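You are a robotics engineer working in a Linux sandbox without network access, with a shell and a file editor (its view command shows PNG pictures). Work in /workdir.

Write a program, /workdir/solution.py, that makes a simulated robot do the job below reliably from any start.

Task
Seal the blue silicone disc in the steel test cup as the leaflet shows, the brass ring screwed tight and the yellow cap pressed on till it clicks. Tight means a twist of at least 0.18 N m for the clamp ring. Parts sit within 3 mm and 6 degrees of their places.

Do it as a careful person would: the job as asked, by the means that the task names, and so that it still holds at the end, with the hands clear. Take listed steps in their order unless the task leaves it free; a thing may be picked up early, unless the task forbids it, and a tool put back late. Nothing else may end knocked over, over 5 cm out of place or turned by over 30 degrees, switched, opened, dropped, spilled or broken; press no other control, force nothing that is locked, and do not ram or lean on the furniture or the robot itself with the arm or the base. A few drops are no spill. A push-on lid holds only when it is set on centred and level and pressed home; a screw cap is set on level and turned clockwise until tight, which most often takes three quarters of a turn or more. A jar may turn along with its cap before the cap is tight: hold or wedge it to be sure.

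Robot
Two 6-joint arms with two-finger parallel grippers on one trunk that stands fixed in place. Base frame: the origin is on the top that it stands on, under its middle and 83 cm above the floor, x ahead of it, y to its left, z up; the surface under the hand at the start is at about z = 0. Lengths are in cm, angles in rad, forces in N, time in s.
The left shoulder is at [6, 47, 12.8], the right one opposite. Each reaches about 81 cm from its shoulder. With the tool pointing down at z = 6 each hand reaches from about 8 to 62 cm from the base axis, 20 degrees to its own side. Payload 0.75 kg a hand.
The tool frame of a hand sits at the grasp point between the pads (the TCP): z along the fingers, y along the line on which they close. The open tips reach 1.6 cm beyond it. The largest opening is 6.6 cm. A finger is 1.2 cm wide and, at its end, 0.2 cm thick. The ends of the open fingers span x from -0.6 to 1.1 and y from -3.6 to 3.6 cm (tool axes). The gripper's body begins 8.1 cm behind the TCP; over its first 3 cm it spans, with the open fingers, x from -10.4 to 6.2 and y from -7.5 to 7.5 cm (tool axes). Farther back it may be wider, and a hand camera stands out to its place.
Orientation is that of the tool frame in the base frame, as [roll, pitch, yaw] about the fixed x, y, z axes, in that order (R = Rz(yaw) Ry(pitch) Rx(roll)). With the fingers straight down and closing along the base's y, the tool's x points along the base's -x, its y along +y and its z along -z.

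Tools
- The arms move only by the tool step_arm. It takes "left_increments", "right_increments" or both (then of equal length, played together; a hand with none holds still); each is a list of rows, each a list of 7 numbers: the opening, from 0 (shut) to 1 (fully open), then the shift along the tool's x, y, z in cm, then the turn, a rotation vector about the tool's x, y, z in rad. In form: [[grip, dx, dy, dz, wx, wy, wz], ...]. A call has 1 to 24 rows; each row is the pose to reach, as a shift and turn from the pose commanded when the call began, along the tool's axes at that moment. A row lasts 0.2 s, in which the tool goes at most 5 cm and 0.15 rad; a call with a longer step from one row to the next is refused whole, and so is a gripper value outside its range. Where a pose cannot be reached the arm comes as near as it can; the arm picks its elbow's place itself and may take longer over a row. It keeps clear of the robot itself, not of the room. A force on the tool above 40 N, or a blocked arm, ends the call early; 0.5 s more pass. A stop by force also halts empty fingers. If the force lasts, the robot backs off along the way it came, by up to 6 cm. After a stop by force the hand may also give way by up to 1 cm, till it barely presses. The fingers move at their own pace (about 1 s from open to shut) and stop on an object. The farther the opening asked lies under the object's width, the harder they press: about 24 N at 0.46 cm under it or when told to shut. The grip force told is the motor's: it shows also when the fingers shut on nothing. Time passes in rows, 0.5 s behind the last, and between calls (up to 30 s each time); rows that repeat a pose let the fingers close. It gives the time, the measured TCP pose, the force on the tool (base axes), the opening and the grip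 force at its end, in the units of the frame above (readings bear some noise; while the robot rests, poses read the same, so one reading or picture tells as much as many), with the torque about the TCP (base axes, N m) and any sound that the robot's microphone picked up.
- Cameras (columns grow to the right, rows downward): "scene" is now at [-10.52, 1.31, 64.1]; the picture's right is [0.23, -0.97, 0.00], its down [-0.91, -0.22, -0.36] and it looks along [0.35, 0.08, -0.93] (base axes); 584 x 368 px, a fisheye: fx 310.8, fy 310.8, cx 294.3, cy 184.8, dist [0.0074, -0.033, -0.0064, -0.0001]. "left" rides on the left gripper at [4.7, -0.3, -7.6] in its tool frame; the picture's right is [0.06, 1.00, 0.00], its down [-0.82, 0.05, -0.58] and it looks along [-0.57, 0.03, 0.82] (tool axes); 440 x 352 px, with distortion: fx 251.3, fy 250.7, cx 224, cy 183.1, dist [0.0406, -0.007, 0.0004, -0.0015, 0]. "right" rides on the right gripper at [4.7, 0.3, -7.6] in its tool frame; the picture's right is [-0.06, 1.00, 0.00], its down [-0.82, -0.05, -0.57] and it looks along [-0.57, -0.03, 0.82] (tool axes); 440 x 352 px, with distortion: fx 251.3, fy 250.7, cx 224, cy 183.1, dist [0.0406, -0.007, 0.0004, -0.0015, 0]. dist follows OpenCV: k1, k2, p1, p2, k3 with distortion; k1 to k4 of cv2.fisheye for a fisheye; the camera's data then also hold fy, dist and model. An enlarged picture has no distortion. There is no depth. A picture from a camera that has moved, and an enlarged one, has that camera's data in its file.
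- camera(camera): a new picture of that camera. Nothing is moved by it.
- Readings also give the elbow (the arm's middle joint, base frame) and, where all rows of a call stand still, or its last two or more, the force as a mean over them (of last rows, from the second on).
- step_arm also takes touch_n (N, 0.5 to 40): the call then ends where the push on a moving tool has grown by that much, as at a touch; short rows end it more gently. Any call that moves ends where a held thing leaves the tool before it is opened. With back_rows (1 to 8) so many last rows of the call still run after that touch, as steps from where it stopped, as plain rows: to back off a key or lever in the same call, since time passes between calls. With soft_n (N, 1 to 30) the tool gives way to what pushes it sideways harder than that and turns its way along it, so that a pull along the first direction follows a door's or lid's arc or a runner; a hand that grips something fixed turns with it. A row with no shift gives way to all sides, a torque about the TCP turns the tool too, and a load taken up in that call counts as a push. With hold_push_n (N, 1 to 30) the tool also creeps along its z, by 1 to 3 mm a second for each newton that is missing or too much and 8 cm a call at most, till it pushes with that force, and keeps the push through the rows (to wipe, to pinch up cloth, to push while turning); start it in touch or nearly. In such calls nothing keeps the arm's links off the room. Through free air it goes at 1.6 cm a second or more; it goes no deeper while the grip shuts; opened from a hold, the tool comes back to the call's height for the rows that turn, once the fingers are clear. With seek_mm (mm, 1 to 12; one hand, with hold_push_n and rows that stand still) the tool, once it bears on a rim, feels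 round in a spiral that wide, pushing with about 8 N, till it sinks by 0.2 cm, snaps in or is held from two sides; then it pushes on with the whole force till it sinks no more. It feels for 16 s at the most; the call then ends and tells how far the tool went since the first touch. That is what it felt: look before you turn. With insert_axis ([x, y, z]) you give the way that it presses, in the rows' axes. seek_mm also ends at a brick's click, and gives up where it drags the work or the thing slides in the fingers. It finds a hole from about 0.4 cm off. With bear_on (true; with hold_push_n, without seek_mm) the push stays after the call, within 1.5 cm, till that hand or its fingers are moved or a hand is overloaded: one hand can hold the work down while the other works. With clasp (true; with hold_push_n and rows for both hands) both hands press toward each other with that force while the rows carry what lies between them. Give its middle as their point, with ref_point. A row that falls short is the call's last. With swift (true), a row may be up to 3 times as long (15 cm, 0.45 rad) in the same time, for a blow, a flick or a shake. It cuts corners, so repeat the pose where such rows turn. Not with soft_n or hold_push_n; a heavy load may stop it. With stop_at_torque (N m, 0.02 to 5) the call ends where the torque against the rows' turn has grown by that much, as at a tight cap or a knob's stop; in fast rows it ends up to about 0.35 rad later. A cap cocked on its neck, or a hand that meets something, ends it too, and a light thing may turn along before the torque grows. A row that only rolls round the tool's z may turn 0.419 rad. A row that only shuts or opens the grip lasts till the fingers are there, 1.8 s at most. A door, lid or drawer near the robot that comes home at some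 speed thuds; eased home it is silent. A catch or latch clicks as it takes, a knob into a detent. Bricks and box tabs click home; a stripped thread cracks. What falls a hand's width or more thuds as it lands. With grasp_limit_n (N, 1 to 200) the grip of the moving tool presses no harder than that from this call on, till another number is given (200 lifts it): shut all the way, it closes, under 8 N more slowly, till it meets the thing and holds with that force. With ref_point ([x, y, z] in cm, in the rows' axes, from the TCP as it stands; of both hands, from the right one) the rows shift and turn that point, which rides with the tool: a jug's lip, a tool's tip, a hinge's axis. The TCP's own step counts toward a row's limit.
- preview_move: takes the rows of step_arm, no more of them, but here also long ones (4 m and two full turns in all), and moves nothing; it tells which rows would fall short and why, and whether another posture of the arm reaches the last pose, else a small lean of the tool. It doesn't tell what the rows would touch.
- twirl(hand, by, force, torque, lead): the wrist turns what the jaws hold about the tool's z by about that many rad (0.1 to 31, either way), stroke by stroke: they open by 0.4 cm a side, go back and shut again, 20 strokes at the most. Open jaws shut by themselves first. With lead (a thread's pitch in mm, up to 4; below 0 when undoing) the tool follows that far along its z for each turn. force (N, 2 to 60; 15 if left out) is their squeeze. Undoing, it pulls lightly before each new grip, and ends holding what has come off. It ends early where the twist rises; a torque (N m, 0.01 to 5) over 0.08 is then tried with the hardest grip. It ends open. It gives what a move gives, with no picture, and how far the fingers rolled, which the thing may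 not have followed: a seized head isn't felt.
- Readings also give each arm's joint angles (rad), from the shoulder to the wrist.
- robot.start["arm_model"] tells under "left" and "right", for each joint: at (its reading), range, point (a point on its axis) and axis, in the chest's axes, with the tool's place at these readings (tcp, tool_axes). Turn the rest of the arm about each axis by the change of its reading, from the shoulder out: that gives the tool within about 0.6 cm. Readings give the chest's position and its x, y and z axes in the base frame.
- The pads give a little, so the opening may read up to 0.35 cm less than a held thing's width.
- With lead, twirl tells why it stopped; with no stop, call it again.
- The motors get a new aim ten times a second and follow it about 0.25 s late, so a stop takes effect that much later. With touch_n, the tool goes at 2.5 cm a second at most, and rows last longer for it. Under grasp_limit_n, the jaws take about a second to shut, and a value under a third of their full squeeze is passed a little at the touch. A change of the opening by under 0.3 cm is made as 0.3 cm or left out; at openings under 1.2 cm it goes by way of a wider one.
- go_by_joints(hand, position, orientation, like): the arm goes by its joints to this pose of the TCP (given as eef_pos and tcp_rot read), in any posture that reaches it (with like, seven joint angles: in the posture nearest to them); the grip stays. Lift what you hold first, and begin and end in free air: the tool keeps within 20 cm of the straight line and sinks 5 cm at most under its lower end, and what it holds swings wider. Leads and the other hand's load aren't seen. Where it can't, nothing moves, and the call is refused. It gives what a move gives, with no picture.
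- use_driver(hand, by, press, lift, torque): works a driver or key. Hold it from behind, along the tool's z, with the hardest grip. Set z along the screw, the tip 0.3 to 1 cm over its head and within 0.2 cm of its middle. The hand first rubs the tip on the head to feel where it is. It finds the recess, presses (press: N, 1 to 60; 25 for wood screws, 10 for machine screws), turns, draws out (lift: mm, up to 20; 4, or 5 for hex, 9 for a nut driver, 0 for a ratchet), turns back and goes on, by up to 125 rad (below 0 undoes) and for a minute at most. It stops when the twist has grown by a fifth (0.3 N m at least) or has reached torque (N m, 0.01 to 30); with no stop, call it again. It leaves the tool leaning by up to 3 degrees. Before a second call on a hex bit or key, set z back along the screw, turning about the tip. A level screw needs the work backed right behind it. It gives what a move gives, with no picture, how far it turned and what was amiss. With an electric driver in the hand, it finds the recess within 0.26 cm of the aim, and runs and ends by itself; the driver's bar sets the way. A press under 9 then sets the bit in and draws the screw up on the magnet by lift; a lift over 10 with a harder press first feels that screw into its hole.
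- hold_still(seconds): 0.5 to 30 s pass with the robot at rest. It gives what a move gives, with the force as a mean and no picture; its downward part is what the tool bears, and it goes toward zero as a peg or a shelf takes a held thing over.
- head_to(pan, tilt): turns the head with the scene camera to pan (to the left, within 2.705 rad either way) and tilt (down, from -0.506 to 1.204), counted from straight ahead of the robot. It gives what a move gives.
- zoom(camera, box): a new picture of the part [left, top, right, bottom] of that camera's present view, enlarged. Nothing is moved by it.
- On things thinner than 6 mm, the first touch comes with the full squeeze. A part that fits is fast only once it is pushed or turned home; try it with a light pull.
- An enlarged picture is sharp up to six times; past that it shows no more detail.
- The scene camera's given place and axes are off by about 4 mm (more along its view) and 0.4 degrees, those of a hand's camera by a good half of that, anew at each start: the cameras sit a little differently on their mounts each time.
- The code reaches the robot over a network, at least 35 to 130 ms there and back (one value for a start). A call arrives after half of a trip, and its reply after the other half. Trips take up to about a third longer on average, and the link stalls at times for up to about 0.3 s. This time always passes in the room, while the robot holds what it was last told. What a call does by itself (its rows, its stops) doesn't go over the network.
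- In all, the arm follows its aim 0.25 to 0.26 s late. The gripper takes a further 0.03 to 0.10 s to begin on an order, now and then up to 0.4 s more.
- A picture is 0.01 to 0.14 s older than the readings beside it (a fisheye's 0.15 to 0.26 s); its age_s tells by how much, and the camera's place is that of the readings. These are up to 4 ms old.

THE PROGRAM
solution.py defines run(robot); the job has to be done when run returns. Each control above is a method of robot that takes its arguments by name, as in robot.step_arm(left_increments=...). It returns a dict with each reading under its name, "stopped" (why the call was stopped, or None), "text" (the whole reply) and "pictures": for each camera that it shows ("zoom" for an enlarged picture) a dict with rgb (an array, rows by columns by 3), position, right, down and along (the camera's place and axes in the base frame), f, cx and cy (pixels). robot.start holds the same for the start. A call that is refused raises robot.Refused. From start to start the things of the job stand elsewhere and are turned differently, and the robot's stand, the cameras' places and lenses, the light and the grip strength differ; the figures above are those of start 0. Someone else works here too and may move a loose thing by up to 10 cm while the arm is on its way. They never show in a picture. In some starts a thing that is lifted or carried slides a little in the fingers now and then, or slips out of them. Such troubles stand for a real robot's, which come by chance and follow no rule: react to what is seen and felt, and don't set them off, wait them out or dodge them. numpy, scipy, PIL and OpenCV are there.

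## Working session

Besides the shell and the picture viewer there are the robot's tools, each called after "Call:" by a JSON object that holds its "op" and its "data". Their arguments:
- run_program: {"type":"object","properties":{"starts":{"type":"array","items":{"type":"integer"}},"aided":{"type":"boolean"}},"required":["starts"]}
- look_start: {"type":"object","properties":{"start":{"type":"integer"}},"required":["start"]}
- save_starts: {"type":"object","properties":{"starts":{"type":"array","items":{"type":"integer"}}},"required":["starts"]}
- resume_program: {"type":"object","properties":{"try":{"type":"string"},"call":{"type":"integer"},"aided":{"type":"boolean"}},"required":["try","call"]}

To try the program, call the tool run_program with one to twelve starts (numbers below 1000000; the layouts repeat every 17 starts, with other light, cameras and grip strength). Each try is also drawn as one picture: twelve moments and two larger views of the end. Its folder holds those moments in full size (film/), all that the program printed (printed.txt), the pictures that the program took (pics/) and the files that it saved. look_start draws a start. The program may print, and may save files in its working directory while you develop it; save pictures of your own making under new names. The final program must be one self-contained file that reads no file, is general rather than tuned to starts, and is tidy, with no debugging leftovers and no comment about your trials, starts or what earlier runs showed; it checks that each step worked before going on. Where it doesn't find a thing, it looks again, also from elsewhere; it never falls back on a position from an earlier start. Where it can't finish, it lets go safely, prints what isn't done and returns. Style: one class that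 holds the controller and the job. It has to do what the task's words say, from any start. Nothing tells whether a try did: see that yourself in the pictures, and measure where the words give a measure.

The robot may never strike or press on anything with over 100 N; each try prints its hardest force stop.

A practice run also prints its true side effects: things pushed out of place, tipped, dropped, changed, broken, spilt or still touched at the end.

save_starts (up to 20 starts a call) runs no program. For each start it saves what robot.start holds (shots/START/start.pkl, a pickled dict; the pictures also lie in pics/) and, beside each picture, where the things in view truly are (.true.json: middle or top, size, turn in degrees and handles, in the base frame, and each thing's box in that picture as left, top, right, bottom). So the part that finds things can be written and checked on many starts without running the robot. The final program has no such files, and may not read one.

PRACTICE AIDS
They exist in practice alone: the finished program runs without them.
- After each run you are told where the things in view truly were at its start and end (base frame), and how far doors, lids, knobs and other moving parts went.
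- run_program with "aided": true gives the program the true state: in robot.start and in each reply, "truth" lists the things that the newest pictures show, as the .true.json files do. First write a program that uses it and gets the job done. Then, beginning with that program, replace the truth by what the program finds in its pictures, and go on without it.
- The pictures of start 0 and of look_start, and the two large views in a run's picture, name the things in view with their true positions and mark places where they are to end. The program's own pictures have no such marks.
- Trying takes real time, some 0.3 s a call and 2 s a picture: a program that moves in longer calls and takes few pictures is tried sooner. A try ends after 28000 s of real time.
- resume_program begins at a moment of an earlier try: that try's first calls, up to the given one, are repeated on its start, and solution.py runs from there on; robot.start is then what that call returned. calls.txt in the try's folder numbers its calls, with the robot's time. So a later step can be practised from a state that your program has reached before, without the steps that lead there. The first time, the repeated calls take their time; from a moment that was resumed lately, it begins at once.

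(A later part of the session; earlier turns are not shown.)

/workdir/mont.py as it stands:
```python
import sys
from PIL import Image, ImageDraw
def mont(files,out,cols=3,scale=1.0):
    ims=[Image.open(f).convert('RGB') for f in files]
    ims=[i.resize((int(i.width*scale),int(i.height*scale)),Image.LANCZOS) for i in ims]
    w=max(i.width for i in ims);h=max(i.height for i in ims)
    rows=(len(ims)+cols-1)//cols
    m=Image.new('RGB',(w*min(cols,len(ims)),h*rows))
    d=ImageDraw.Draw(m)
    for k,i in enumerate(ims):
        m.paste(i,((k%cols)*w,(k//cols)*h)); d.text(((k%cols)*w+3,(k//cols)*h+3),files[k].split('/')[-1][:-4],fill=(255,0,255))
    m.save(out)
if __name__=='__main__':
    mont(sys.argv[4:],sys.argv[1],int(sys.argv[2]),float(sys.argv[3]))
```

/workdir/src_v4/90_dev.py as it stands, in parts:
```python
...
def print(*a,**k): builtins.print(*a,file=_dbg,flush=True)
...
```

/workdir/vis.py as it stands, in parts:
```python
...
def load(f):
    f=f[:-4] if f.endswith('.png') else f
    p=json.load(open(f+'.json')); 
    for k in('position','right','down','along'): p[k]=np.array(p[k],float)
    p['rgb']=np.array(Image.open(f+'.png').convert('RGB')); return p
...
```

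View /tmp/m.png

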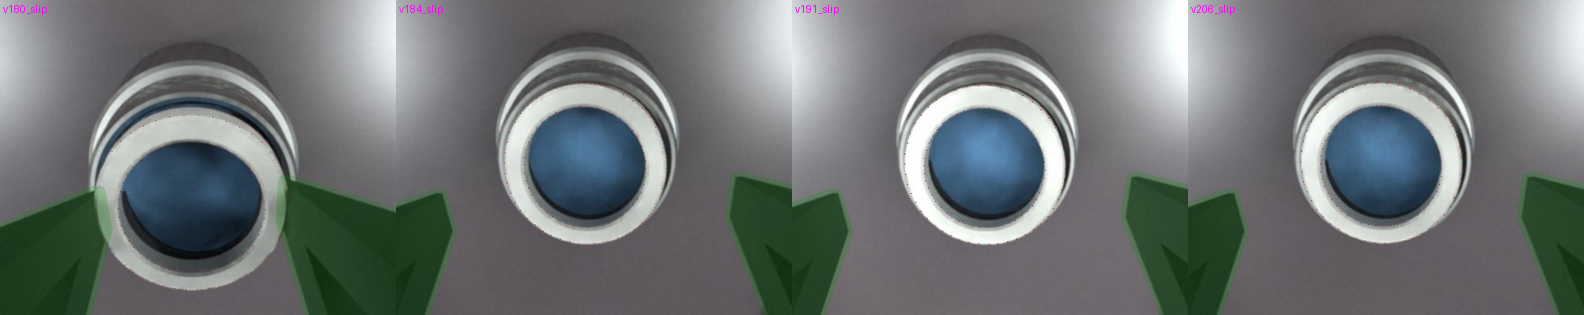

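```bash
cd /workdir; for a in "80 262 290" "82 230 246" "84 148 176"; do set -- $a; awk -v a=$2 -v b=$3 '$1>=a && $1<=b' runs/058_start$1/dbg.txt | grep -v " cup " | cut -c1-128 | head -11; python3 - $1 $2 <<'E'
import pickle,sys
L=pickle.load(open('/workdir/runs/058_start%s/log.pkl'%sys.argv[1],'rb'))
print([(t['centre'],t['tilt']) for t in next(e for e in L[int(sys.argv[2]):] if e['name']=='zoom')['r']['truth'] if 'gasket' in t['name']])
E
done; python3 mont.py /tmp/m.png 4 0.8 $(ls runs/058_start80/v2[678]*gask.jpg | sed -n '2,5p') $(ls runs/058_start82/v2[34]*gask.jpg | head -2) $(ls runs/058_start84/v1[567]*gask.jpg | sed -n '2,3p')
```

```text
262 319s gasket NO q0.11 s1.00 tool [-0.06 -0.21  2.53] tilt [ 0.2 -0. ] at [26.04 -3.68  3.86] d [-0.01  0.01 -0.01]
262 319s gasket OK q0.69 s1.00 tool [-0.02 -0.22  1.98] tilt [ 1.1 -0.2] at [26.   -3.7   4.41] d [-0.05 -0.01 -0.16]
267 FIND gasket [30.95 11.87  0.8 ]
270 335s gasket NO q0.58 s1.00 tool [-0.55  0.7   5.19] tilt [-0.2  0.1] at [31.13 11.1  -0.36] d [ 0.56  0.38 -1.17]
270 335s gasket NO q0.70 s1.00 tool [-0.75  0.73  5.54] tilt [0.3 0.1] at [31.33 11.12 -0.71] d [ 0.75  0.41 -1.52]
274 352s gasket NO q0.20 s1.00 tool [0.08 0.13 2.27] tilt [ 0.1 -0.5] at [26.06 -3.65  3.9 ] d [-0.02  0.02 -0.02]
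274 352s gasket OK q0.72 s1.00 tool [0.11 0.11 1.71] tilt [ 0.8 -0.2] at [26.02 -3.68  4.46] d [-0.05 -0.01 -0.16]
279 FIND gasket [ 17.97 -16.48   0.8 ]
286 375s gasket NO q0.87 s1.00 tool [-0.14  0.25  2.45] tilt [0.  0.2] at [ 18.25 -17.29   2.48] d [0.02 0.1  1.29]
286 375s gasket NO q0.87 s1.00 tool [-0.14  0.25  2.44] tilt [0.1 0.3] at [ 18.25 -17.29   2.49] d [0.02 0.1  1.3 ]
290 393s gasket NO q0.15 s1.00 tool [-0.07  0.09  2.64] tilt [ 0.5 -0.4] at [26.68 -3.43  4.28] d [-0.02  0.01 -0.02]
[([26.6, -2.7, 3.4], 0), ([28.6, 4.6, 0.1], 0)]
230 303s disc OK q0.91 s0.59 tool [0.08 0.11 3.13] tilt [0.2 0.2] at [30.32 -0.14  3.46] d [-0.    0.05 -0.06]
230 ===== gasket
230 FIND gasket [28.39 19.84  1.8 ]
233 309s gasket NO q0.31 s1.00 tool [-0.59  0.24  4.34] tilt [0. 0.] at [28.78 19.98  0.96] d [ 0.43  0.32 -0.65]
233 309s gasket NO q0.58 s1.00 tool [-1.38  0.47  5.92] tilt [-1.8  0.1] at [29.56 20.22 -0.63] d [ 1.2   0.56 -2.24]
240 FIND gasket [ 18.15 -15.16   1.8 ]
[([30.7, 0.1, 3.4], 0), ([30.0, 7.9, 0.1], 0)]
148 202s gasket NO q0.08 s1.00 tool [ 0.39 -0.15  2.33] tilt [ 0.1 -0.2] at [25.03 -4.16  4.04] d [-0.01  0.02 -0.01]
148 202s gasket OK q0.70 s1.00 tool [ 0.42 -0.16  1.81] tilt [ 0.7 -0.1] at [25.   -4.18  4.57] d [-0.04 -0.   -0.19]
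153 FIND gasket [27.23 14.2   0.8 ]
156 217s gasket NO q0.61 s1.00 tool [-0.3   0.65  5.7 ] tilt [-0.   0.2] at [27.2  15.02 -0.5 ] d [ 0.23  0.43 -1.45]
156 217s gasket NO q0.67 s1.00 tool [-0.3   0.66  5.71] tilt [-0.9  1.9] at [27.2  15.03 -0.51] d [ 0.23  0.44 -1.46]
160 234s gasket NO q0.09 s1.00 tool [0.12 0.14 2.56] tilt [-0.1  0.1] at [25.02 -4.15  4.05] d [-0.   -0.02  0.  ]
160 234s gasket OK q0.72 s1.00 tool [0.16 0.15 2.05] tilt [1. 0.] at [24.98 -4.14  4.56] d [-0.04 -0.01 -0.19]
165 FIND gasket [ 23.19 -15.54   1.8 ]
172 256s gasket NO q0.81 s1.00 tool [-0.77 -0.48  3.63] tilt [0.2 0.1] at [ 23.64 -15.23   2.05] d [ 0.73 -0.47  0.49]
172 256s gasket NO q0.82 s1.00 tool [-0.77 -0.48  3.62] tilt [0.7 0.1] at [ 23.65 -15.23   2.06] d [ 0.73 -0.47  0.5 ]
175 271s gasket NO q0.00 s1.00 tool [0.09 0.14 2.73] tilt [0. 0.] at [25.09 -3.75  3.69] d [0. 0. 0.]
[([24.2, 1.3, 0.1], 180), ([25.5, -4.2, 3.4], 0)]
```

View /tmp/m.png

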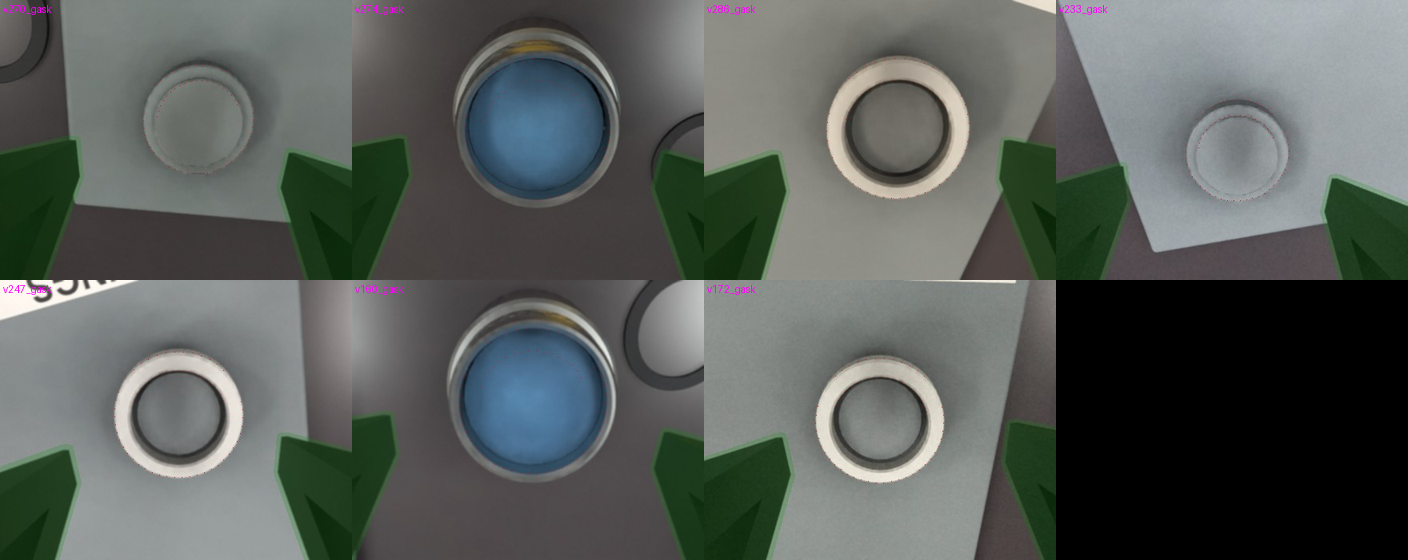

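```bash
cd /workdir && wc -l src/*.py && cat src/00_head.py src/10_motion.py
```

```text
  119 src/00_head.py
  169 src/10_motion.py
  249 src/20_vision.py
  146 src/25_search.py
  278 src/30_skills.py
  225 src/40_job.py
   76 src/90_dev.py
 1262 total
from types import SimpleNamespace

import cv2
import numpy as np
from scipy.optimize import least_squares
from scipy.spatial.transform import Rotation

HANDS = {"left": 1.0, "right": -1.0}
JOINTS = [0, 1, 3, 4, 5, 6]
UP = np.array([0.0, 0.0, 1.0])
DOWN = np.diag([-1.0, 1.0, -1.0])
FRICTION = np.array([6.0, 16.0, 14.0, 5.0, 5.0, 5.5]) * 1e-3
STIFFNESS = 17000.0
STROKE = 6.6
SHOULDER = (6.0, 47.0)
TRUNK_ROOM = 16.5
CARRY_HEIGHT = 3.4
TIGHT = 0.18
TIP = np.array([0.6, 0.0, 1.6])
# A finger's outline in the tool frame, y counted from half the opening.
FINGER = np.array([[1.41, 0.86, 0.0], [1.11, 0.14, 1.6], [1.11, -0.02, 1.6], [0.12, -0.03, 1.57], [-0.63, 0.18, -0.5]])

# The circular edges of each part: radius, height from the part's top, and the side that they are on:
# outer (1) or inner (-1), doubled for an edge that shows only where it is the part's outline.
EDGES = {
    "cup": [(2.36, 0, 1), (2.26, 0, -1), (2.145, -0.155, -1), (2.6, -1.39, 1), (2.7, -1.51, 1)],
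    "capsule": [(1.22, 0, 1), (1.35, 0, 1), (1.5, -0.18, 1), (1.5, -1.9, 1)],
    "gasket": [(2.1, 0, 2), (1.59, 0, -2), (2.1, -0.2, 1)],
    "disc": [(2.1, 0, 1)],
    "slip ring": [(2.1, -0.07, 1), (1.585, -0.07, -1), (2.1, -0.63, 1)],
    "clamp ring": [(1.63, 0, -1), (1.85, 0, 1), (1.945, -0.146, 1), (1.945, -0.8, 1), (2.8, -0.8, 1)],
    "cap": [(2.2, 0, 1), (2.3, -0.13, 1), (2.3, -1.19, 1)],
}
# The cup's edges that show whatever is in it; with those of the slip ring, which has some play there.
OUTSIDE = EDGES["cup"][:1] + EDGES["cup"][3:]
FILLED = OUTSIDE + [(2.1, 0.08, 1), (1.585, 0.08, -1)]
# A gasket that lies in the cup shows only its hole.
HOLE = [(1.59, 0, -2), (1.59, -0.2, -1)]
# Width and height, the height of its top as it lies ready, how far under its top it is taken and how hard (N).
PARTS = {name: SimpleNamespace(width=w, height=h, lies=z, depth=d, force=f) for name, (w, h, z, d, f) in {
    "cup": (5.4, 4.4, 4.4, 2.4, 20.0),
    "capsule": (3.0, 2.0, 2.8, 1.1, 6.0),
    "gasket": (4.2, 0.2, 1.8, 0.42, 1.0),
    "disc": (4.2, 0.2, 1.8, 0.36, 3.0),
    "slip ring": (4.2, 0.7, 2.3, 0.6, 3.0),
    "clamp ring": (5.6, 2.3, 2.7, 1.8, 20.0),
    "cap": (4.6, 1.2, 1.6, 0.9, 8.0),
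}.items()}
# The leaflet's steps, and the height of each part's top over the cup's rim once it is fitted.
ORDER = ("capsule", "gasket", "disc", "gasket", "slip ring", "clamp ring", "cap")
FITTED = (-1.55, -0.9, -0.7, -0.5, 0.15, 1.4, 1.8)
CELLS = [(x, y) for x in range(0, 51, 5) for y in range(-40, 41, 5)]


def turn(vector):
    return cv2.Rodrigues(np.array(vector, float))[0]


def turn_of(matrix):
    return Rotation.from_matrix(matrix).as_rotvec()


def unit(vector):
    return vector / np.linalg.norm(vector, axis=-1, keepdims=True)


def tilt_to(normal):
    """The shortest turn that takes the vertical to this direction."""
    return turn(np.array([-normal[1], normal[0], 0.0]) / np.sinc(np.arccos(min(normal[2], 1.0)) / np.pi))


def circle(radius, height=0.0, count=48):
    angle = np.linspace(0, 2 * np.pi, count, endpoint=False)
    return np.c_[radius * np.cos(angle), radius * np.sin(angle), np.full(count, height)]


def project(view, points):
    local = (points - view.place) @ view.axes.T
    return view.middle + view.f * local[..., :2] / local[..., 2:]


def sample(image, pixels):
    pixels = np.asarray(pixels, np.float32)
    flat = pixels.reshape(-1, pixels.shape[-2], 2)
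    values = cv2.remap(image, flat[..., 0], flat[..., 1], cv2.INTER_LINEAR, borderMode=cv2.BORDER_REPLICATE)
    return values.reshape(pixels.shape[:-1] + image.shape[2:])


class Job:
    def __init__(self, robot):
        self.robot = robot
        self.state = robot.start
        self.model = robot.start["arm_model"]
        self.chest = np.array(robot.start["chest position"], float)
        self.grip = {h: 1.0 for h in HANDS}
        self.aim = {h: self.pose(h) for h in HANDS}
        # per joint: the middle and the half width of its dead band, and their covariance
        self.band = {h: np.stack([np.zeros(6), FRICTION], 1) for h in HANDS}
        self.band_cov = {h: np.array([np.diag([1e-4, (w / 3) ** 2]) for w in FRICTION]) for h in HANDS}
        # the turn from the tool's axes as read to its true axes
        self.lean = {h: np.eye(3) for h in HANDS}
        self.mount = {h: self.camera_mount(h) for h in HANDS}
        self.hand = "left"
        self.held = None
        self.heard = ""
        # scene pictures, and the places in them that are known to hold nothing any more
        self.tiles, self.spent = [], []
        # places that parts were carried over, and those where the part at hand was sought in vain
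        self.trail, self.misled = [], []
        # lines of closing on the part at hand along which a finger met something
        self.barred = []
        # the cup's place in the scene; the top of what the next part goes on, as the working hand sees it
        self.cup = self.seat = None
        # how far each hand's readings lie from the scene's
        self.offset = {h: np.zeros(3) for h in HANDS}
        self.stack = []
        self.lifted = False
        self.reach = 55.8

    # ------------------------------------------------------------ kinematics

    def call(self, name, **arguments):
        reply = getattr(self.robot, name)(**arguments)
        if "left_eef_pos" in reply:
            self.state = reply
        self.heard += str(reply.get("heard") or "")
        return reply

    def pose(self, hand):
        """The tool's place and axes as the motors tell them."""
        return (np.array(self.state[hand + "_eef_pos"], float),
                Rotation.from_euler("xyz", self.state[hand + "_tcp_rot"]).as_matrix())

    def forward(self, hand, q):
        """Tool place, tool axes and Jacobian at these joint angles."""
        model = self.model[hand]
        rot, shift, axes, points = np.eye(3), self.chest.copy(), [], []
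        for angle, j in zip(q, JOINTS):
            axis, point = unit(np.array(model["axis"][j])), np.array(model["point"][j])
            axes.append(rot @ axis)
            points.append(rot @ point + shift)
            step = cv2.Rodrigues(axis * (angle - model["at"][j]))[0]
            shift, rot = rot @ (point - step @ point) + shift, rot @ step
        place = rot @ model["tcp"] + shift
        jacobian = np.vstack([np.cross(axes, place - np.array(points)).T, np.array(axes).T])
        return place, rot @ np.array(model["tool_axes"]).T, jacobian

    def inverse(self, hand, place, rot, q):
        """Joint angles near q for a tool pose, or None where it is out of reach."""
        limits = np.array(self.model[hand]["range"])[JOINTS]
        q = np.array(q, float)
        for _ in range(40):
            at, axes, jacobian = self.forward(hand, q)
            change = np.linalg.lstsq(jacobian, np.r_[place - at, turn_of(rot @ axes.T)], rcond=None)[0]
            size = np.abs(change).max()
            if size < 1e-5:
                return q
            q = np.clip(q + change * min(1.0, 0.3 / size), limits[:, 0], limits[:, 1])
        return None

    def joints(self, hand):
        """Joint angles, refined by the tool's pose since both readings are rounded."""
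        q = np.array(self.state[hand + "_joint angles"])[JOINTS]
        place, rot = self.pose(hand)
        at, axes, jacobian = self.forward(hand, q)
        weight = np.array([200.0] * 3 + [1500.0] * 3)
        miss = np.r_[place - at, turn_of(rot @ axes.T)] * weight
        system = np.vstack([jacobian * weight[:, None], 1500.0 * np.eye(6)])
        return q + np.linalg.lstsq(system, np.r_[miss, np.zeros(6)], rcond=None)[0]

    # ---------------------------------------------------------------- motion

    def send(self, hand, poses, grips=None, **options):
        """Command a list of tool poses, one to a row."""
        grips = [self.grip[hand]] * len(poses) if grips is None else grips
        for first in range(0, len(poses), 24):
            place, rot = self.aim[hand]
            part = list(zip(poses[first:first + 24], grips[first:first + 24]))
            rows = [[float(v) for v in (grip, *(rot.T @ (p - place)), *turn_of(rot.T @ r))]
                    for (p, r), grip in part]
            reply = self.call("step_arm", **{hand + "_increments": rows}, **options)
            self.aim[hand], self.grip[hand] = part[-1]
            if reply["stopped"]:
                self.aim[hand] = self.pose(hand)
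                self.band_cov[hand][:, 0, 0] += 2e-4
                break
        return reply

    def path(self, hand, place, rot, pace):
        """Joint angles along the straight way to a pose, easing in and out."""
        q = self.joints(hand)
        start, axes = self.forward(hand, q)[:2]
        swing = turn_of(rot @ axes.T)
        count = int(np.ceil(1.5 * max(np.linalg.norm(place - start) / pace, np.linalg.norm(swing) / 0.12, 0.1)))
        angles = [q]
        for share in np.arange(1, count + 1) / count:
            share = share * share * (3 - 2 * share)
            q = self.inverse(hand, start + share * (place - start), turn(share * swing) @ axes, q)
            if q is None:
                return None
            angles.append(q)
        return np.array(angles)

    def follow(self, hand, angles, least=6e-4, **options):
        """Drive the joints along a path, leading each by its dead band, then relax them."""
        middle, width = self.band[hand].T
        idle = self.inverse(hand, *self.aim[hand], angles[0])
        idle = angles[0] - middle if idle is None else idle
        sense, aims = np.zeros(6), []
        reached = angles[0].copy()
        for q in angles[1:]:
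            moving = np.abs(q - reached) > least
            sense = np.where(moving, np.sign(q - reached), sense)
            reached = np.where(moving, q, reached)
            aims.append(np.where(sense, q - middle + sense * width, idle))
        rest = np.where(sense, angles[-1] - middle, idle)
        poses = [self.forward(hand, q)[:2] for q in aims + [aims[-1]] * 2 + [rest]]
        reply = self.send(hand, self.thin(self.aim[hand], poses), **options)
        if not reply["stopped"]:
            self.learn(hand, self.joints(hand) - aims[-1], sense, np.abs(angles[-1] - angles[0]).max())
        return reply

    @staticmethod
    def thin(start, poses):
        """Split steps that are too long for one row."""
        result = []
        for place, rot in poses:
            swing = turn_of(rot @ start[1].T)
            count = int(max(np.linalg.norm(place - start[0]) / 4.8, np.linalg.norm(swing) / 0.145)) + 1
            result += [(start[0] + (place - start[0]) * k / count, turn(swing * k / count) @ start[1])
                       for k in range(1, count + 1)]
            start = place, rot
        return result

    def learn(self, hand, lag, sense, travel):
        """Kalman update of each joint's dead band from how far it trailed its command."""
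        for j in range(6):
            cov = self.band_cov[hand][j]
            cov += np.diag([(0.02 * travel) ** 2 + 3e-7, (0.005 * travel) ** 2 + 1e-7])
            if sense[j]:
                row = np.array([1.0, -sense[j]])
                gain = cov @ row / (row @ cov @ row + 2e-6)
                self.band[hand][j] += gain * (lag[j] - row @ self.band[hand][j])
                cov -= np.outer(gain, row @ cov)
        self.band[hand][:, 0] = np.clip(self.band[hand][:, 0], -0.04, 0.04)
        self.band[hand][:, 1] = np.clip(self.band[hand][:, 1], 0.3 * FRICTION, 2.5 * FRICTION)

    def move(self, hand, place, rot, pace=3.0, **options):
        angles = self.path(hand, np.asarray(place, float), rot, pace)
        if angles is None and abs(self.joints(hand)[5]) > 1.0:
            self.roll(hand, -0.5 * np.sign(self.joints(hand)[5]))
            angles = self.path(hand, np.asarray(place, float), rot, pace)
        if angles is None:
            self.reach -= 1.5
            self.cup = self.seat = None
            raise RuntimeError(f"the {hand} hand can't reach {np.round(place)}")
        stopped = self.follow(hand, angles, **options)["stopped"]
        if stopped:
            raise RuntimeError(stopped)

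    def nudge(self, hand, shift, wrist=False):
        """A small shift of the fingertips by the first three joints, or a finer, level one by the wrist."""
        q = self.joints(hand)
        _, rot, jacobian = self.forward(hand, q)
        rates = jacobian[:3] + np.cross(jacobian[3:].T, rot @ TIP).T
        change = np.zeros(6)
        if wrist:
            change[3:5] = np.linalg.solve(rates[:2, 3:5], shift[:2])
        else:
            change[:3] = np.linalg.solve(rates[:, :3], shift)
        return self.follow(hand, np.array([q, q + change]), least=1e-3)

    def roll(self, hand, angle, step=0.4, **options):
        """Turn the last joint alone, to this angle."""
        place, rot = self.aim[hand]
        swing = angle - self.inverse(hand, place, rot, self.joints(hand))[5]
        count = int(abs(swing) / step) + 1
        return self.send(hand, [(place, rot @ turn(UP * swing * k / count)) for k in range(1, count + 1)], **options)

    def press(self, hand, force, rows=4, **options):
        """Bear straight down with about this force, by loading the joints from where they stand."""
        q = self.joints(hand)
        start = self.inverse(hand, *self.aim[hand], q)
        goal = q - self.band[hand][:, 0]
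        goal[:3] -= self.forward(hand, q)[2][2, :3] * force / STIFFNESS
        poses = [self.forward(hand, start + (goal - start) * k / rows)[:2] for k in range(1, rows + 1)]
        return self.send(hand, self.thin(self.aim[hand], poses), **options)
```

```bash
cd /workdir && cat src/20_vision.py src/25_search.py
```

```text
    # ---------------------------------------------------------------- vision

    def camera_mount(self, hand):
        """A hand camera in its tool's frame, with the part of its view that shows the work."""
        picture = self.robot.start["pictures"][hand]
        place, rot = self.pose(hand)
        mount = SimpleNamespace(place=rot.T @ (np.array(picture["position"]) - place), f=picture["f"],
                                axes=np.array([picture[k] for k in ("right", "down", "along")]) @ rot,
                                middle=np.array([picture["cx"], picture["cy"]]), quality=0.0)
        half = picture["f"] * np.array([0.45, 0.36])
        middle = project(mount, TIP + [0.0, 0.0, 2.0])
        mount.box = [int(round(v)) for v in (*(middle - half), *(middle + half))]
        return mount

    @staticmethod
    def prepare(picture):
        """A picture with its camera and its field of edge directions (as doubled angles)."""
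        rgb = cv2.GaussianBlur(np.asarray(picture["rgb"], np.float32), (0, 0), 0.7)
        tone = np.sqrt(rgb + 8.0)
        soft = cv2.GaussianBlur(tone, (0, 0), 0.7)
        gx, gy = cv2.Sobel(soft, -1, 1, 0, scale=0.125), cv2.Sobel(soft, -1, 0, 1, scale=0.125)
        power = (gx * gx + gy * gy).sum(2)
        floor = 12.0 * np.median(power) + 0.002
        field = np.dstack([(gx * gx - gy * gy).sum(2), (2 * gx * gy).sum(2)]) / (power + floor)[..., None]
        return SimpleNamespace(rgb=rgb, tone=tone, field=field.astype(np.float32), noise=np.sqrt(floor),
                               free=np.ones(rgb.shape[:2], np.uint8), place=np.array(picture["position"]),
                               axes=np.array([picture[k] for k in ("right", "down", "along")]), f=picture["f"],
                               middle=np.array([picture["cx"], picture["cy"]]))

    @staticmethod
    def rims(edges, view, centre, normal, count=96):
        """Points of a part's edges that face the camera, and their directions, in the part's frame."""
        angle = np.linspace(0, 2 * np.pi, count, endpoint=False)
        radial = np.stack([np.cos(angle), np.sin(angle), 0 * angle], 1)
        eye = (view.place - centre) @ tilt_to(normal)
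        points, along = [], []
        for radius, height, side in edges:
            ring, seen = radius * radial + height * UP, np.ones(count, bool)
            if abs(side) > 1:
                seen = side * (radial @ eye - radius) < 0
            for other, above, other_side in edges:
                if other_side * side > 0 and above > height:
                    cut = ring + (eye - ring) * (above - height) / (eye[2] - height)
                    seen &= side * (np.hypot(cut[:, 0], cut[:, 1]) - other) > 0.02
            points.append(ring[seen])
            along.append(np.cross(UP, radial[seen]))
        return np.vstack(points), np.vstack(along)

    @staticmethod
    def trace(view, points, along):
        """Where edge points fall in a picture, their normals there, and which of them can be seen."""
        pixels = project(view, points)
        way = unit(project(view, points + 0.01 * along) - pixels)
        inside = ((pixels > 3) & (pixels < np.array(view.free.shape[::-1]) - 4)).all(1)
        return pixels, way[:, ::-1] * [1, -1], inside & (sample(view.free, pixels) > 0)

    def match(self, view, points, along, reach):
        """The best shift of these edges across the view, within reach (cm), and its score."""
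        pixels, normals, seen = self.trace(view, points, along)
        middle = points.mean(0)
        depth = (middle - view.place) @ view.axes[2]
        span = int(reach * view.f / depth) + 1
        low = np.floor(pixels.min(0)).astype(int) - 1
        spot = np.rint(pixels - low).astype(int)
        template = np.zeros((*(spot.max(0) + 2)[::-1], 2), np.float32)
        doubled = np.stack([normals[:, 0] ** 2 - normals[:, 1] ** 2, 2 * normals[:, 0] * normals[:, 1]], 1)
        np.add.at(template, (spot[:, 1], spot[:, 0]), doubled)
        window = cv2.warpAffine(view.field * view.free[..., None], np.c_[np.eye(2), span - low],
                                tuple(int(n) + 2 * span for n in template.shape[1::-1]))
        _, score, _, best = cv2.minMaxLoc(cv2.matchTemplate(window, template, cv2.TM_CCORR))
        return score / len(points), (np.array(best) - span) * depth / view.f @ view.axes[:2]

    def find_edges(self, view, points, along, width):
        """The strongest edge within some pixels of each point: its place, normal and whether there is one."""
        pixels, normals, seen = self.trace(view, points, along)
        steps = np.arange(-width - 1, width + 1.01, 0.5)
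        across = pixels[:, None] + steps[:, None] * normals[:, None]
        side = (normals[:, ::-1] * [1.5, -1.5])[:, None]
        profile = sum(sample(view.tone, across + k * side) for k in (-1, 0, 1)) / 3
        slope = np.linalg.norm(profile[:, 2:] - profile[:, :-2], axis=2)
        peak = slope[:, 1:-1].argmax(1) + 1
        before, top, after = (slope[np.arange(len(peak)), peak + k] for k in (-1, 0, 1))
        found = seen & (top >= before) & (top >= after) & (top > 0.8 * view.noise)
        offset = steps[1:-1][peak] + 0.25 * (before - after) / (before - 2 * top + after - 1e-9)
        return pixels + offset[:, None] * normals, normals, found, seen

    def refine(self, view, edges, centre, normal, prior, widths=(3.0, 2.0, 1.5)):
        """Fit a part's edges to the picture; prior is a guess and its spreads (cm, cm upward, rad)."""
        guess = np.r_[prior[0], prior[1][:2]]
        weight = 1.0 / np.array(prior[2])[[0, 0, 1, 2, 2]]
        x = np.r_[centre, normal[:2]]

        def split(x):
            return x[:3], np.r_[x[3:], np.sqrt(max(1 - x[3:] @ x[3:], 0.1))]

        for width in widths:
            points, along = self.rims(edges, view, *split(x))
            rot = tilt_to(split(x)[1])
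            spots, normals, found, seen = self.find_edges(view, x[:3] + points @ rot.T, along @ rot.T, width)

            def misses(x):
                pixels = project(view, x[:3] + points[found] @ tilt_to(split(x)[1]).T)
                return ((pixels - spots[found]) * normals[found]).sum(1)

            for _ in range(5):
                miss = misses(x)
                slope = np.stack([misses(x + step) - miss for step in 1e-4 * np.eye(5)], 1) * 1e4
                trust = 0.5 / (1 + (4 * miss / width) ** 2)
                system = slope.T @ (trust[:, None] * slope) + np.diag(weight ** 2)
                x = x - np.linalg.solve(system, slope.T @ (trust * miss) + weight ** 2 * (x - guess))
        centre, normal = split(x)
        good = np.abs(misses(x)) < 0.7
        return SimpleNamespace(centre=centre, normal=normal, quality=good.sum() / max(seen.sum(), 40),
                               seen=seen.mean(), spread=np.sqrt(np.diag(np.linalg.inv(system))))

    def locate(self, view, edges, centre, normal, spreads):
        """Search for a part round a guess of its top's centre and its axis, then fit it."""
        reach, rise, tilt = 2.5 * np.array(spreads)
        sight = unit(centre - view.place)
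        grid = np.arange(-5, 6) * np.clip(tilt / 2.3, 0.05, 0.1)
        trials = []
        for lean in (unit(normal + [a, b, 0]) for a in grid for b in grid if np.hypot(a, b) <= tilt):
            points, along = (v @ tilt_to(lean).T for v in self.rims(edges, view, centre, lean, 64))
            for step in np.arange(-int(rise / 0.25), int(rise / 0.25) + 1) * 0.25:
                start = centre + step * sight
                score, shift = self.match(view, start + points, along, reach)
                trials.append((score, start + shift, lean))
        trials.sort(key=lambda trial: -trial[0])
        starts = [(centre, normal)] + [trial[1:] for trial in trials[:min(3 + len(trials) // 25, 16)]]
        fits = [self.refine(view, edges, *start, (centre, normal, spreads)) for start in starts]
        return max(fits, key=lambda fit: fit.quality - 0.25 * np.linalg.norm(fit.normal - normal))

    def tool(self, hand):
        """The tool's place and its true axes, as far as they are known."""
        place, rot = self.pose(hand)
        return place, self.lean[hand] @ rot

    def enlarge(self, camera, box):
        return self.prepare(self.call("zoom", camera=camera, box=[int(v) for v in box])["pictures"]["zoom"])

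    def look(self, hand):
        """An enlarged picture of what lies at and beyond a hand's fingertips."""
        view = self.enlarge(hand, self.mount[hand].box)
        self.anchor(hand, view)
        return view

    def anchor(self, hand, view):
        place, rot = self.tool(hand)
        view.place, view.axes = place + rot @ self.mount[hand].place, self.mount[hand].axes @ rot.T

    def fingers(self, hand, opening):
        """The outlines of both fingers in the base frame."""
        place, rot = self.tool(hand)
        return [place + (FINGER + [0, opening / 2, 0]) * [1, side, 1] @ rot.T for side in (-1, 1)]

    def calibrate(self, hand, view):
        """Correct the camera's place on the hand by where it sees the empty fingers."""
        share = np.linspace(0.1, 0.9, 16)[:, None]
        lines = [(f[k], f[k + 1] - f[k]) for f in self.fingers(hand, STROKE * self.grip[hand]) for k in (0, 2, 3)]
        points = np.vstack([start + share * way for start, way in lines])
        along = np.vstack([unit(way) + 0 * share for _, way in lines])
        sights = np.arange(-0.75, 0.8, 0.15)[:, None] * view.axes[2]
        _, shift = max(((score, sight + shift) for sight in sights
                        for score, shift in [self.match(view, points + sight, along, 0.6)]), key=lambda t: t[0])
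        for width in (3.0, 2.0):
            spots, normals, found, seen = self.find_edges(view, points + shift, along, width)
            fit = least_squares(lambda s: np.r_[((project(view, points + s) - spots) * normals).sum(1)[found], s],
                                shift, loss="cauchy", f_scale=0.5)
            shift = fit.x
        quality = np.sum(np.abs(fit.fun[:-3]) < 0.7) / max(seen.sum(), 50)
        if quality > max(0.7, self.mount[hand].quality):
            self.mount[hand].quality = quality
            self.mount[hand].place = self.mount[hand].place - self.tool(hand)[1].T @ shift
            self.anchor(hand, view)
        return quality, shift

    def hide_fingers(self, hand, view):
        for finger in self.fingers(hand, self.state[hand + "_opening"]):
            pixels = project(view, finger)
            far = [pixels[end] + 9 * (pixels[end] - pixels[start]) for start, end in ((3, 4), (1, 0))]
            outline = np.rint(np.vstack([pixels[1:], far])).astype(np.int32)
            cv2.fillPoly(view.free, [outline], 0)
            cv2.polylines(view.free, [outline], True, 0, 9)

    @staticmethod
    def hide_part(view, name, centre, normal, margin=5):
        rings = [circle(radius, height) for radius, height, _ in EDGES[name]]
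        points = np.vstack(rings + [circle(rings[-1][0, 0], -PARTS[name].height)])
        outline = cv2.convexHull(np.rint(project(view, centre + points @ tilt_to(normal).T)).astype(np.int32))
        cv2.fillPoly(view.free, [outline], 0)
        cv2.polylines(view.free, [outline], True, 0, margin)

    @staticmethod
    def hide_all_but_mouth(view, rim):
        mouth = np.zeros_like(view.free)
        cv2.fillPoly(mouth, [np.rint(project(view, rim + circle(2.07, -0.155))).astype(np.int32)], 1)
        view.free = view.free * mouth

    def level(self, hand, view, fit):
        """Correct the tool's lean by a part that is known to lie level."""
        change = tilt_to(fit.normal).T
        place = self.pose(hand)[0]
        self.lean[hand] = change @ self.lean[hand]
        fit.centre, fit.normal = place + change @ (fit.centre - place), UP
        self.anchor(hand, view)

    @staticmethod
    def colour(view, fit, radius, height=0.0):
        """Red and blue over green, and the brightness, along a circle on a part."""
        pixels = project(view, fit.centre + circle(radius, height) @ tilt_to(fit.normal).T)
        seen = sample(view.free, pixels) > 0
        red, green, blue = np.median(sample(view.rgb, pixels)[seen if seen.any() else ~seen], 0) + 1.0
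        return SimpleNamespace(red=red / green, blue=blue / green, value=max(red, green, blue))

    def looks_like(self, view, name, fit):
        """Whether what was fitted has the colours of this part."""
        band, middle = self.colour(view, fit, 1.85), self.colour(view, fit, 0.7)
        grey = abs(band.red - 1) < 0.2 and abs(band.blue - 1) < 0.2
        if name == "capsule":
            return middle.blue > 0.8 and self.colour(view, fit, 1.42, -0.08).red > 1.1 * middle.red
        if name == "gasket":
            return band.value < np.clip(0.95 * middle.value, 95, 135) and band.blue > 0.7
        if name == "disc":
            return band.red < 0.87 and band.blue > 1.03 and middle.red < 0.87
        if name == "slip ring":
            return grey and band.value > 95 and (middle.value < 0.95 * band.value or middle.red < 0.8)
        if name == "clamp ring":
            flange = self.colour(view, fit, 2.4, -0.8)
            return flange.blue < 0.78 and (middle.blue > 0.75 or middle.value < 0.7 * flange.value)
        if name == "cap":
            return band.blue < 0.68 and middle.blue < 0.68 and middle.value > max(0.7 * band.value, 70)
        return abs(self.colour(view, fit, 2.5, -0.7).blue - 1) < 0.25

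    def scan(self, view, name, edges, height):
        """All places of a scene picture that may hold this part, with their scores."""
        found = []
        for x, y in CELLS:
            centre = np.array([x, y, height])
            pixel = project(view, centre)
            if pixel.min() < 0 or (pixel > view.free.shape[::-1]).any():
                continue
            points, along = self.rims(edges, view, centre, UP, 64)
            score, shift = self.match(view, centre + points, along, 2.8)
            ray = centre + shift - view.place
            fit = SimpleNamespace(centre=view.place + ray * (height - view.place[2]) / ray[2], normal=UP)
            if score > 0.1 and self.looks_like(view, name, fit):
                found.append((score, fit.centre))
        return found

    # ------------------------------------------------------- finding things

    def see(self, name, centre, normal, spreads, edges=None):
        """Look for a part near a place through the working hand's camera."""
        view = self.look(self.hand)
        if self.held is None and self.mount[self.hand].quality < 0.95:
            self.calibrate(self.hand, view)
        self.hide_fingers(self.hand, view)
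        return view, self.identify(view, name, centre, normal, spreads, edges)

    def identify(self, view, name, centre, normal, spreads, edges=None):
        if edges is None:
            edges = self.seat_model()[1] if name == "cup" else EDGES[name]
        fit = self.locate(view, edges, centre, normal, spreads)
        if edges is FILLED:
            fit = self.refine(view, OUTSIDE, fit.centre, fit.normal, (centre, normal, spreads))
        fit.found = fit.quality > 0.45 and self.looks_like(view, name, fit)
        return fit

    def search(self, name, centre, normal, spreads, wider):
        """Look for a part near a pose, and if it doesn't show well there, with a wider axis and spreads."""
        view, fit = self.see(name, centre, normal, spreads)
        if not fit.found or fit.quality < (0.6 if self.held else 0.72):
            fit = max(fit, self.identify(view, name, centre, *wider), key=lambda f: (f.found, f.quality))
        return view, fit

    def see_held(self, spreads=(0.1, 0.1, 0.04)):
        """Measure anew how the part sits in the fingers."""
        place, rot = self.tool(self.hand)
        normal = rot @ self.held.normal
        view, fit = self.search(self.held.name, place + rot @ self.held.centre, normal, spreads,
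                                (normal, (0.3, 0.2, 0.15)))
        centre = rot.T @ (fit.centre - place)
        gone = self.state[self.hand + "_opening"] < 0.5 * self.held.width
        if np.linalg.norm(centre - self.held.centre) > 0.2 and self.state[self.hand + "_finger_force"] < 0.15:
            gone |= self.feel("finger_force") < 0.15
        if gone or not (fit.found or fit.quality > 0.7) or centre[2] > TIP[2] + 0.05:
            name, self.held = self.held.name, None
            raise RuntimeError(f"the {name} is not in the fingers")
        self.held.centre, self.held.normal = centre, rot.T @ fit.normal
        return view, fit

    def seat_model(self):
        """What the next part goes on: its name, the edges that show, and the height of its top."""
        if "clamp ring" in self.stack:
            return "clamp ring", EDGES["clamp ring"], PARTS["cup"].height + FITTED[len(self.stack) - 1]
        return "cup", FILLED if "slip ring" in self.stack else EDGES["cup"], PARTS["cup"].height

    def survey(self, effort):
        """Picture the table with the arms out of the way; with more effort, from other places too."""
        if self.held and effort:
            self.put_back()
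        for hand in HANDS:
            self.park(hand)
        self.call("head_to", pan=(0.0, 0.4, -0.4)[effort % 3], tilt=1.2)
        scene = self.call("camera", camera="scene")["pictures"]["scene"]
        targets = [(20, 16), (20, -17)] + [(8, 0), (34, 0), (28, -28), (28, 28)] * (effort > 0)
        self.tiles, self.spent = [], []
        for x, y in targets:
            ray = np.array([scene[k] for k in ("right", "down", "along")]) @ np.subtract([x, y, 2], scene["position"])
            middle = scene["f"] * np.arctan2(np.hypot(*ray[:2]), ray[2]) * unit(ray[:2]) + [scene["cx"], scene["cy"]]
            half = 0.335 * scene["f"]
            middle = np.clip(middle, half, np.array(scene["rgb"].shape[1::-1]) - half)
            self.tiles.append(self.enlarge("scene", [*(middle - half), *(middle + half)]))
        for hand, side in HANDS.items() if effort > 1 else ():
            self.move(hand, [15, 18 * side, 20], DOWN)
            view = self.enlarge(hand, [0, 0, *self.robot.start["pictures"][hand]["rgb"].shape[1::-1]])
            self.anchor(hand, view)
            self.hide_fingers(hand, view)
            view.place = view.place - self.offset[hand]
            self.tiles.append(view)
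            self.park(hand)

    def find(self, name, edges, heights, sure):
        """The top of a part in the scene, looking again where the pictures at hand don't show it.

        A faint likeness counts only where the part may have fallen.
        """
        def count(centre, places, radius=3.2):
            return sum(np.hypot(*(centre - place)[:2]) < radius for place in places)

        for effort in range(4):
            if effort or not self.tiles:
                self.survey(effort)
            found, clear = [], False
            for score, centre in (c for view in self.tiles for z in heights for c in self.scan(view, name, edges, z)):
                least = sure - 0.04 * effort - 0.2 * bool(count(centre, self.trail, 7.0))
                if score > least and not count(centre, self.spent + [self.cup] * (self.cup is not None)):
                    found.append((score - 0.2 * count(centre, self.misled), centre))
                    clear |= found[-1][0] > least
            if clear or found and effort == 3:
                return max(found, key=lambda candidate: candidate[0])[1]
        raise RuntimeError(f"the {name} is nowhere to be seen")

    def find_seat(self):
        name, edges, height = self.seat_model()
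        if self.cup is None:
            if name == "cup":
                edges = [OUTSIDE[0], OUTSIDE[-1], (2.7, -4.3, 1)]
            self.cup = self.find(name, edges, [height], 0.72 if name == "cup" else 0.55)
        return np.r_[self.cup[:2], height]

    def find_part(self, name):
        """Look for a part where it lies ready, and lower down, where it comes to lie if it falls."""
        part = PARTS[name]
        heights = {part.lies, min(part.lies, part.height + 0.6)}
        return self.find(name, EDGES[name], heights, 0.55 if name == "clamp ring" else 0.77)

    def see_seat(self, guess, spreads, edges=None, least=0.65):
        """Find what the next part goes on; past what the fingers hold, a poor view (least) only confirms it."""
        name = self.seat_model()[0]
        if self.held:
            view, held = self.see_held()
            self.hide_part(view, self.held.name, held.centre, held.normal)
            fit = self.identify(view, name, guess, UP, spreads)
            if fit.seen < 0.15 or fit.quality < 0.65:
                fit.centre = guess
            fit.found = fit.quality > least
        else:
            view, fit = self.see(name, guess, UP, spreads, edges)
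        if not fit.found or fit.normal[2] < np.cos(0.17):
            self.cup = self.seat = None
            raise RuntimeError(f"the {name} is not where it was seen")
        self.seat = fit.centre
        return view, fit

    def free_spot(self, cup):
        """A bare place on the table where both hands can work on the cup."""
        x, y = np.meshgrid(np.arange(8.0, 36.0, 0.2), np.arange(-15.0, 15.0, 0.2), indexing="ij")
        ground = np.dstack([x, y, 0 * x + 0.4])
        busy = np.zeros(x.shape, bool)
        for view in self.tiles[:2]:
            view = SimpleNamespace(**{**vars(view), "free": view.free.copy()})
            self.hide_part(view, "cup", cup, UP, margin=15)
            edges = np.linalg.norm(cv2.blur(view.field, (3, 3)), axis=2) * view.free
            edges[[0, -1]] = edges[:, [0, -1]] = 0
            busy |= sample(edges, project(view, ground)) > 0.6
        room = 0.2 * cv2.distanceTransform(np.uint8(~busy), cv2.DIST_L2, 5)
        stretch = np.hypot(x - SHOULDER[0], np.abs(y) + SHOULDER[1])
        score = np.minimum(room, 4.2) * 3 + np.minimum(room, 7.0) * 0.5 - 0.1 * stretch
        score -= np.maximum(stretch - 53.0, 0) + 2 * np.maximum(TRUNK_ROOM + 1.5 - x, 0)
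        best = np.unravel_index(score.argmax(), score.shape)
        if room[best] < 3.2:
            raise RuntimeError("there is no free place for the cup")
        return np.array([x[best], y[best], cup[2]])
```

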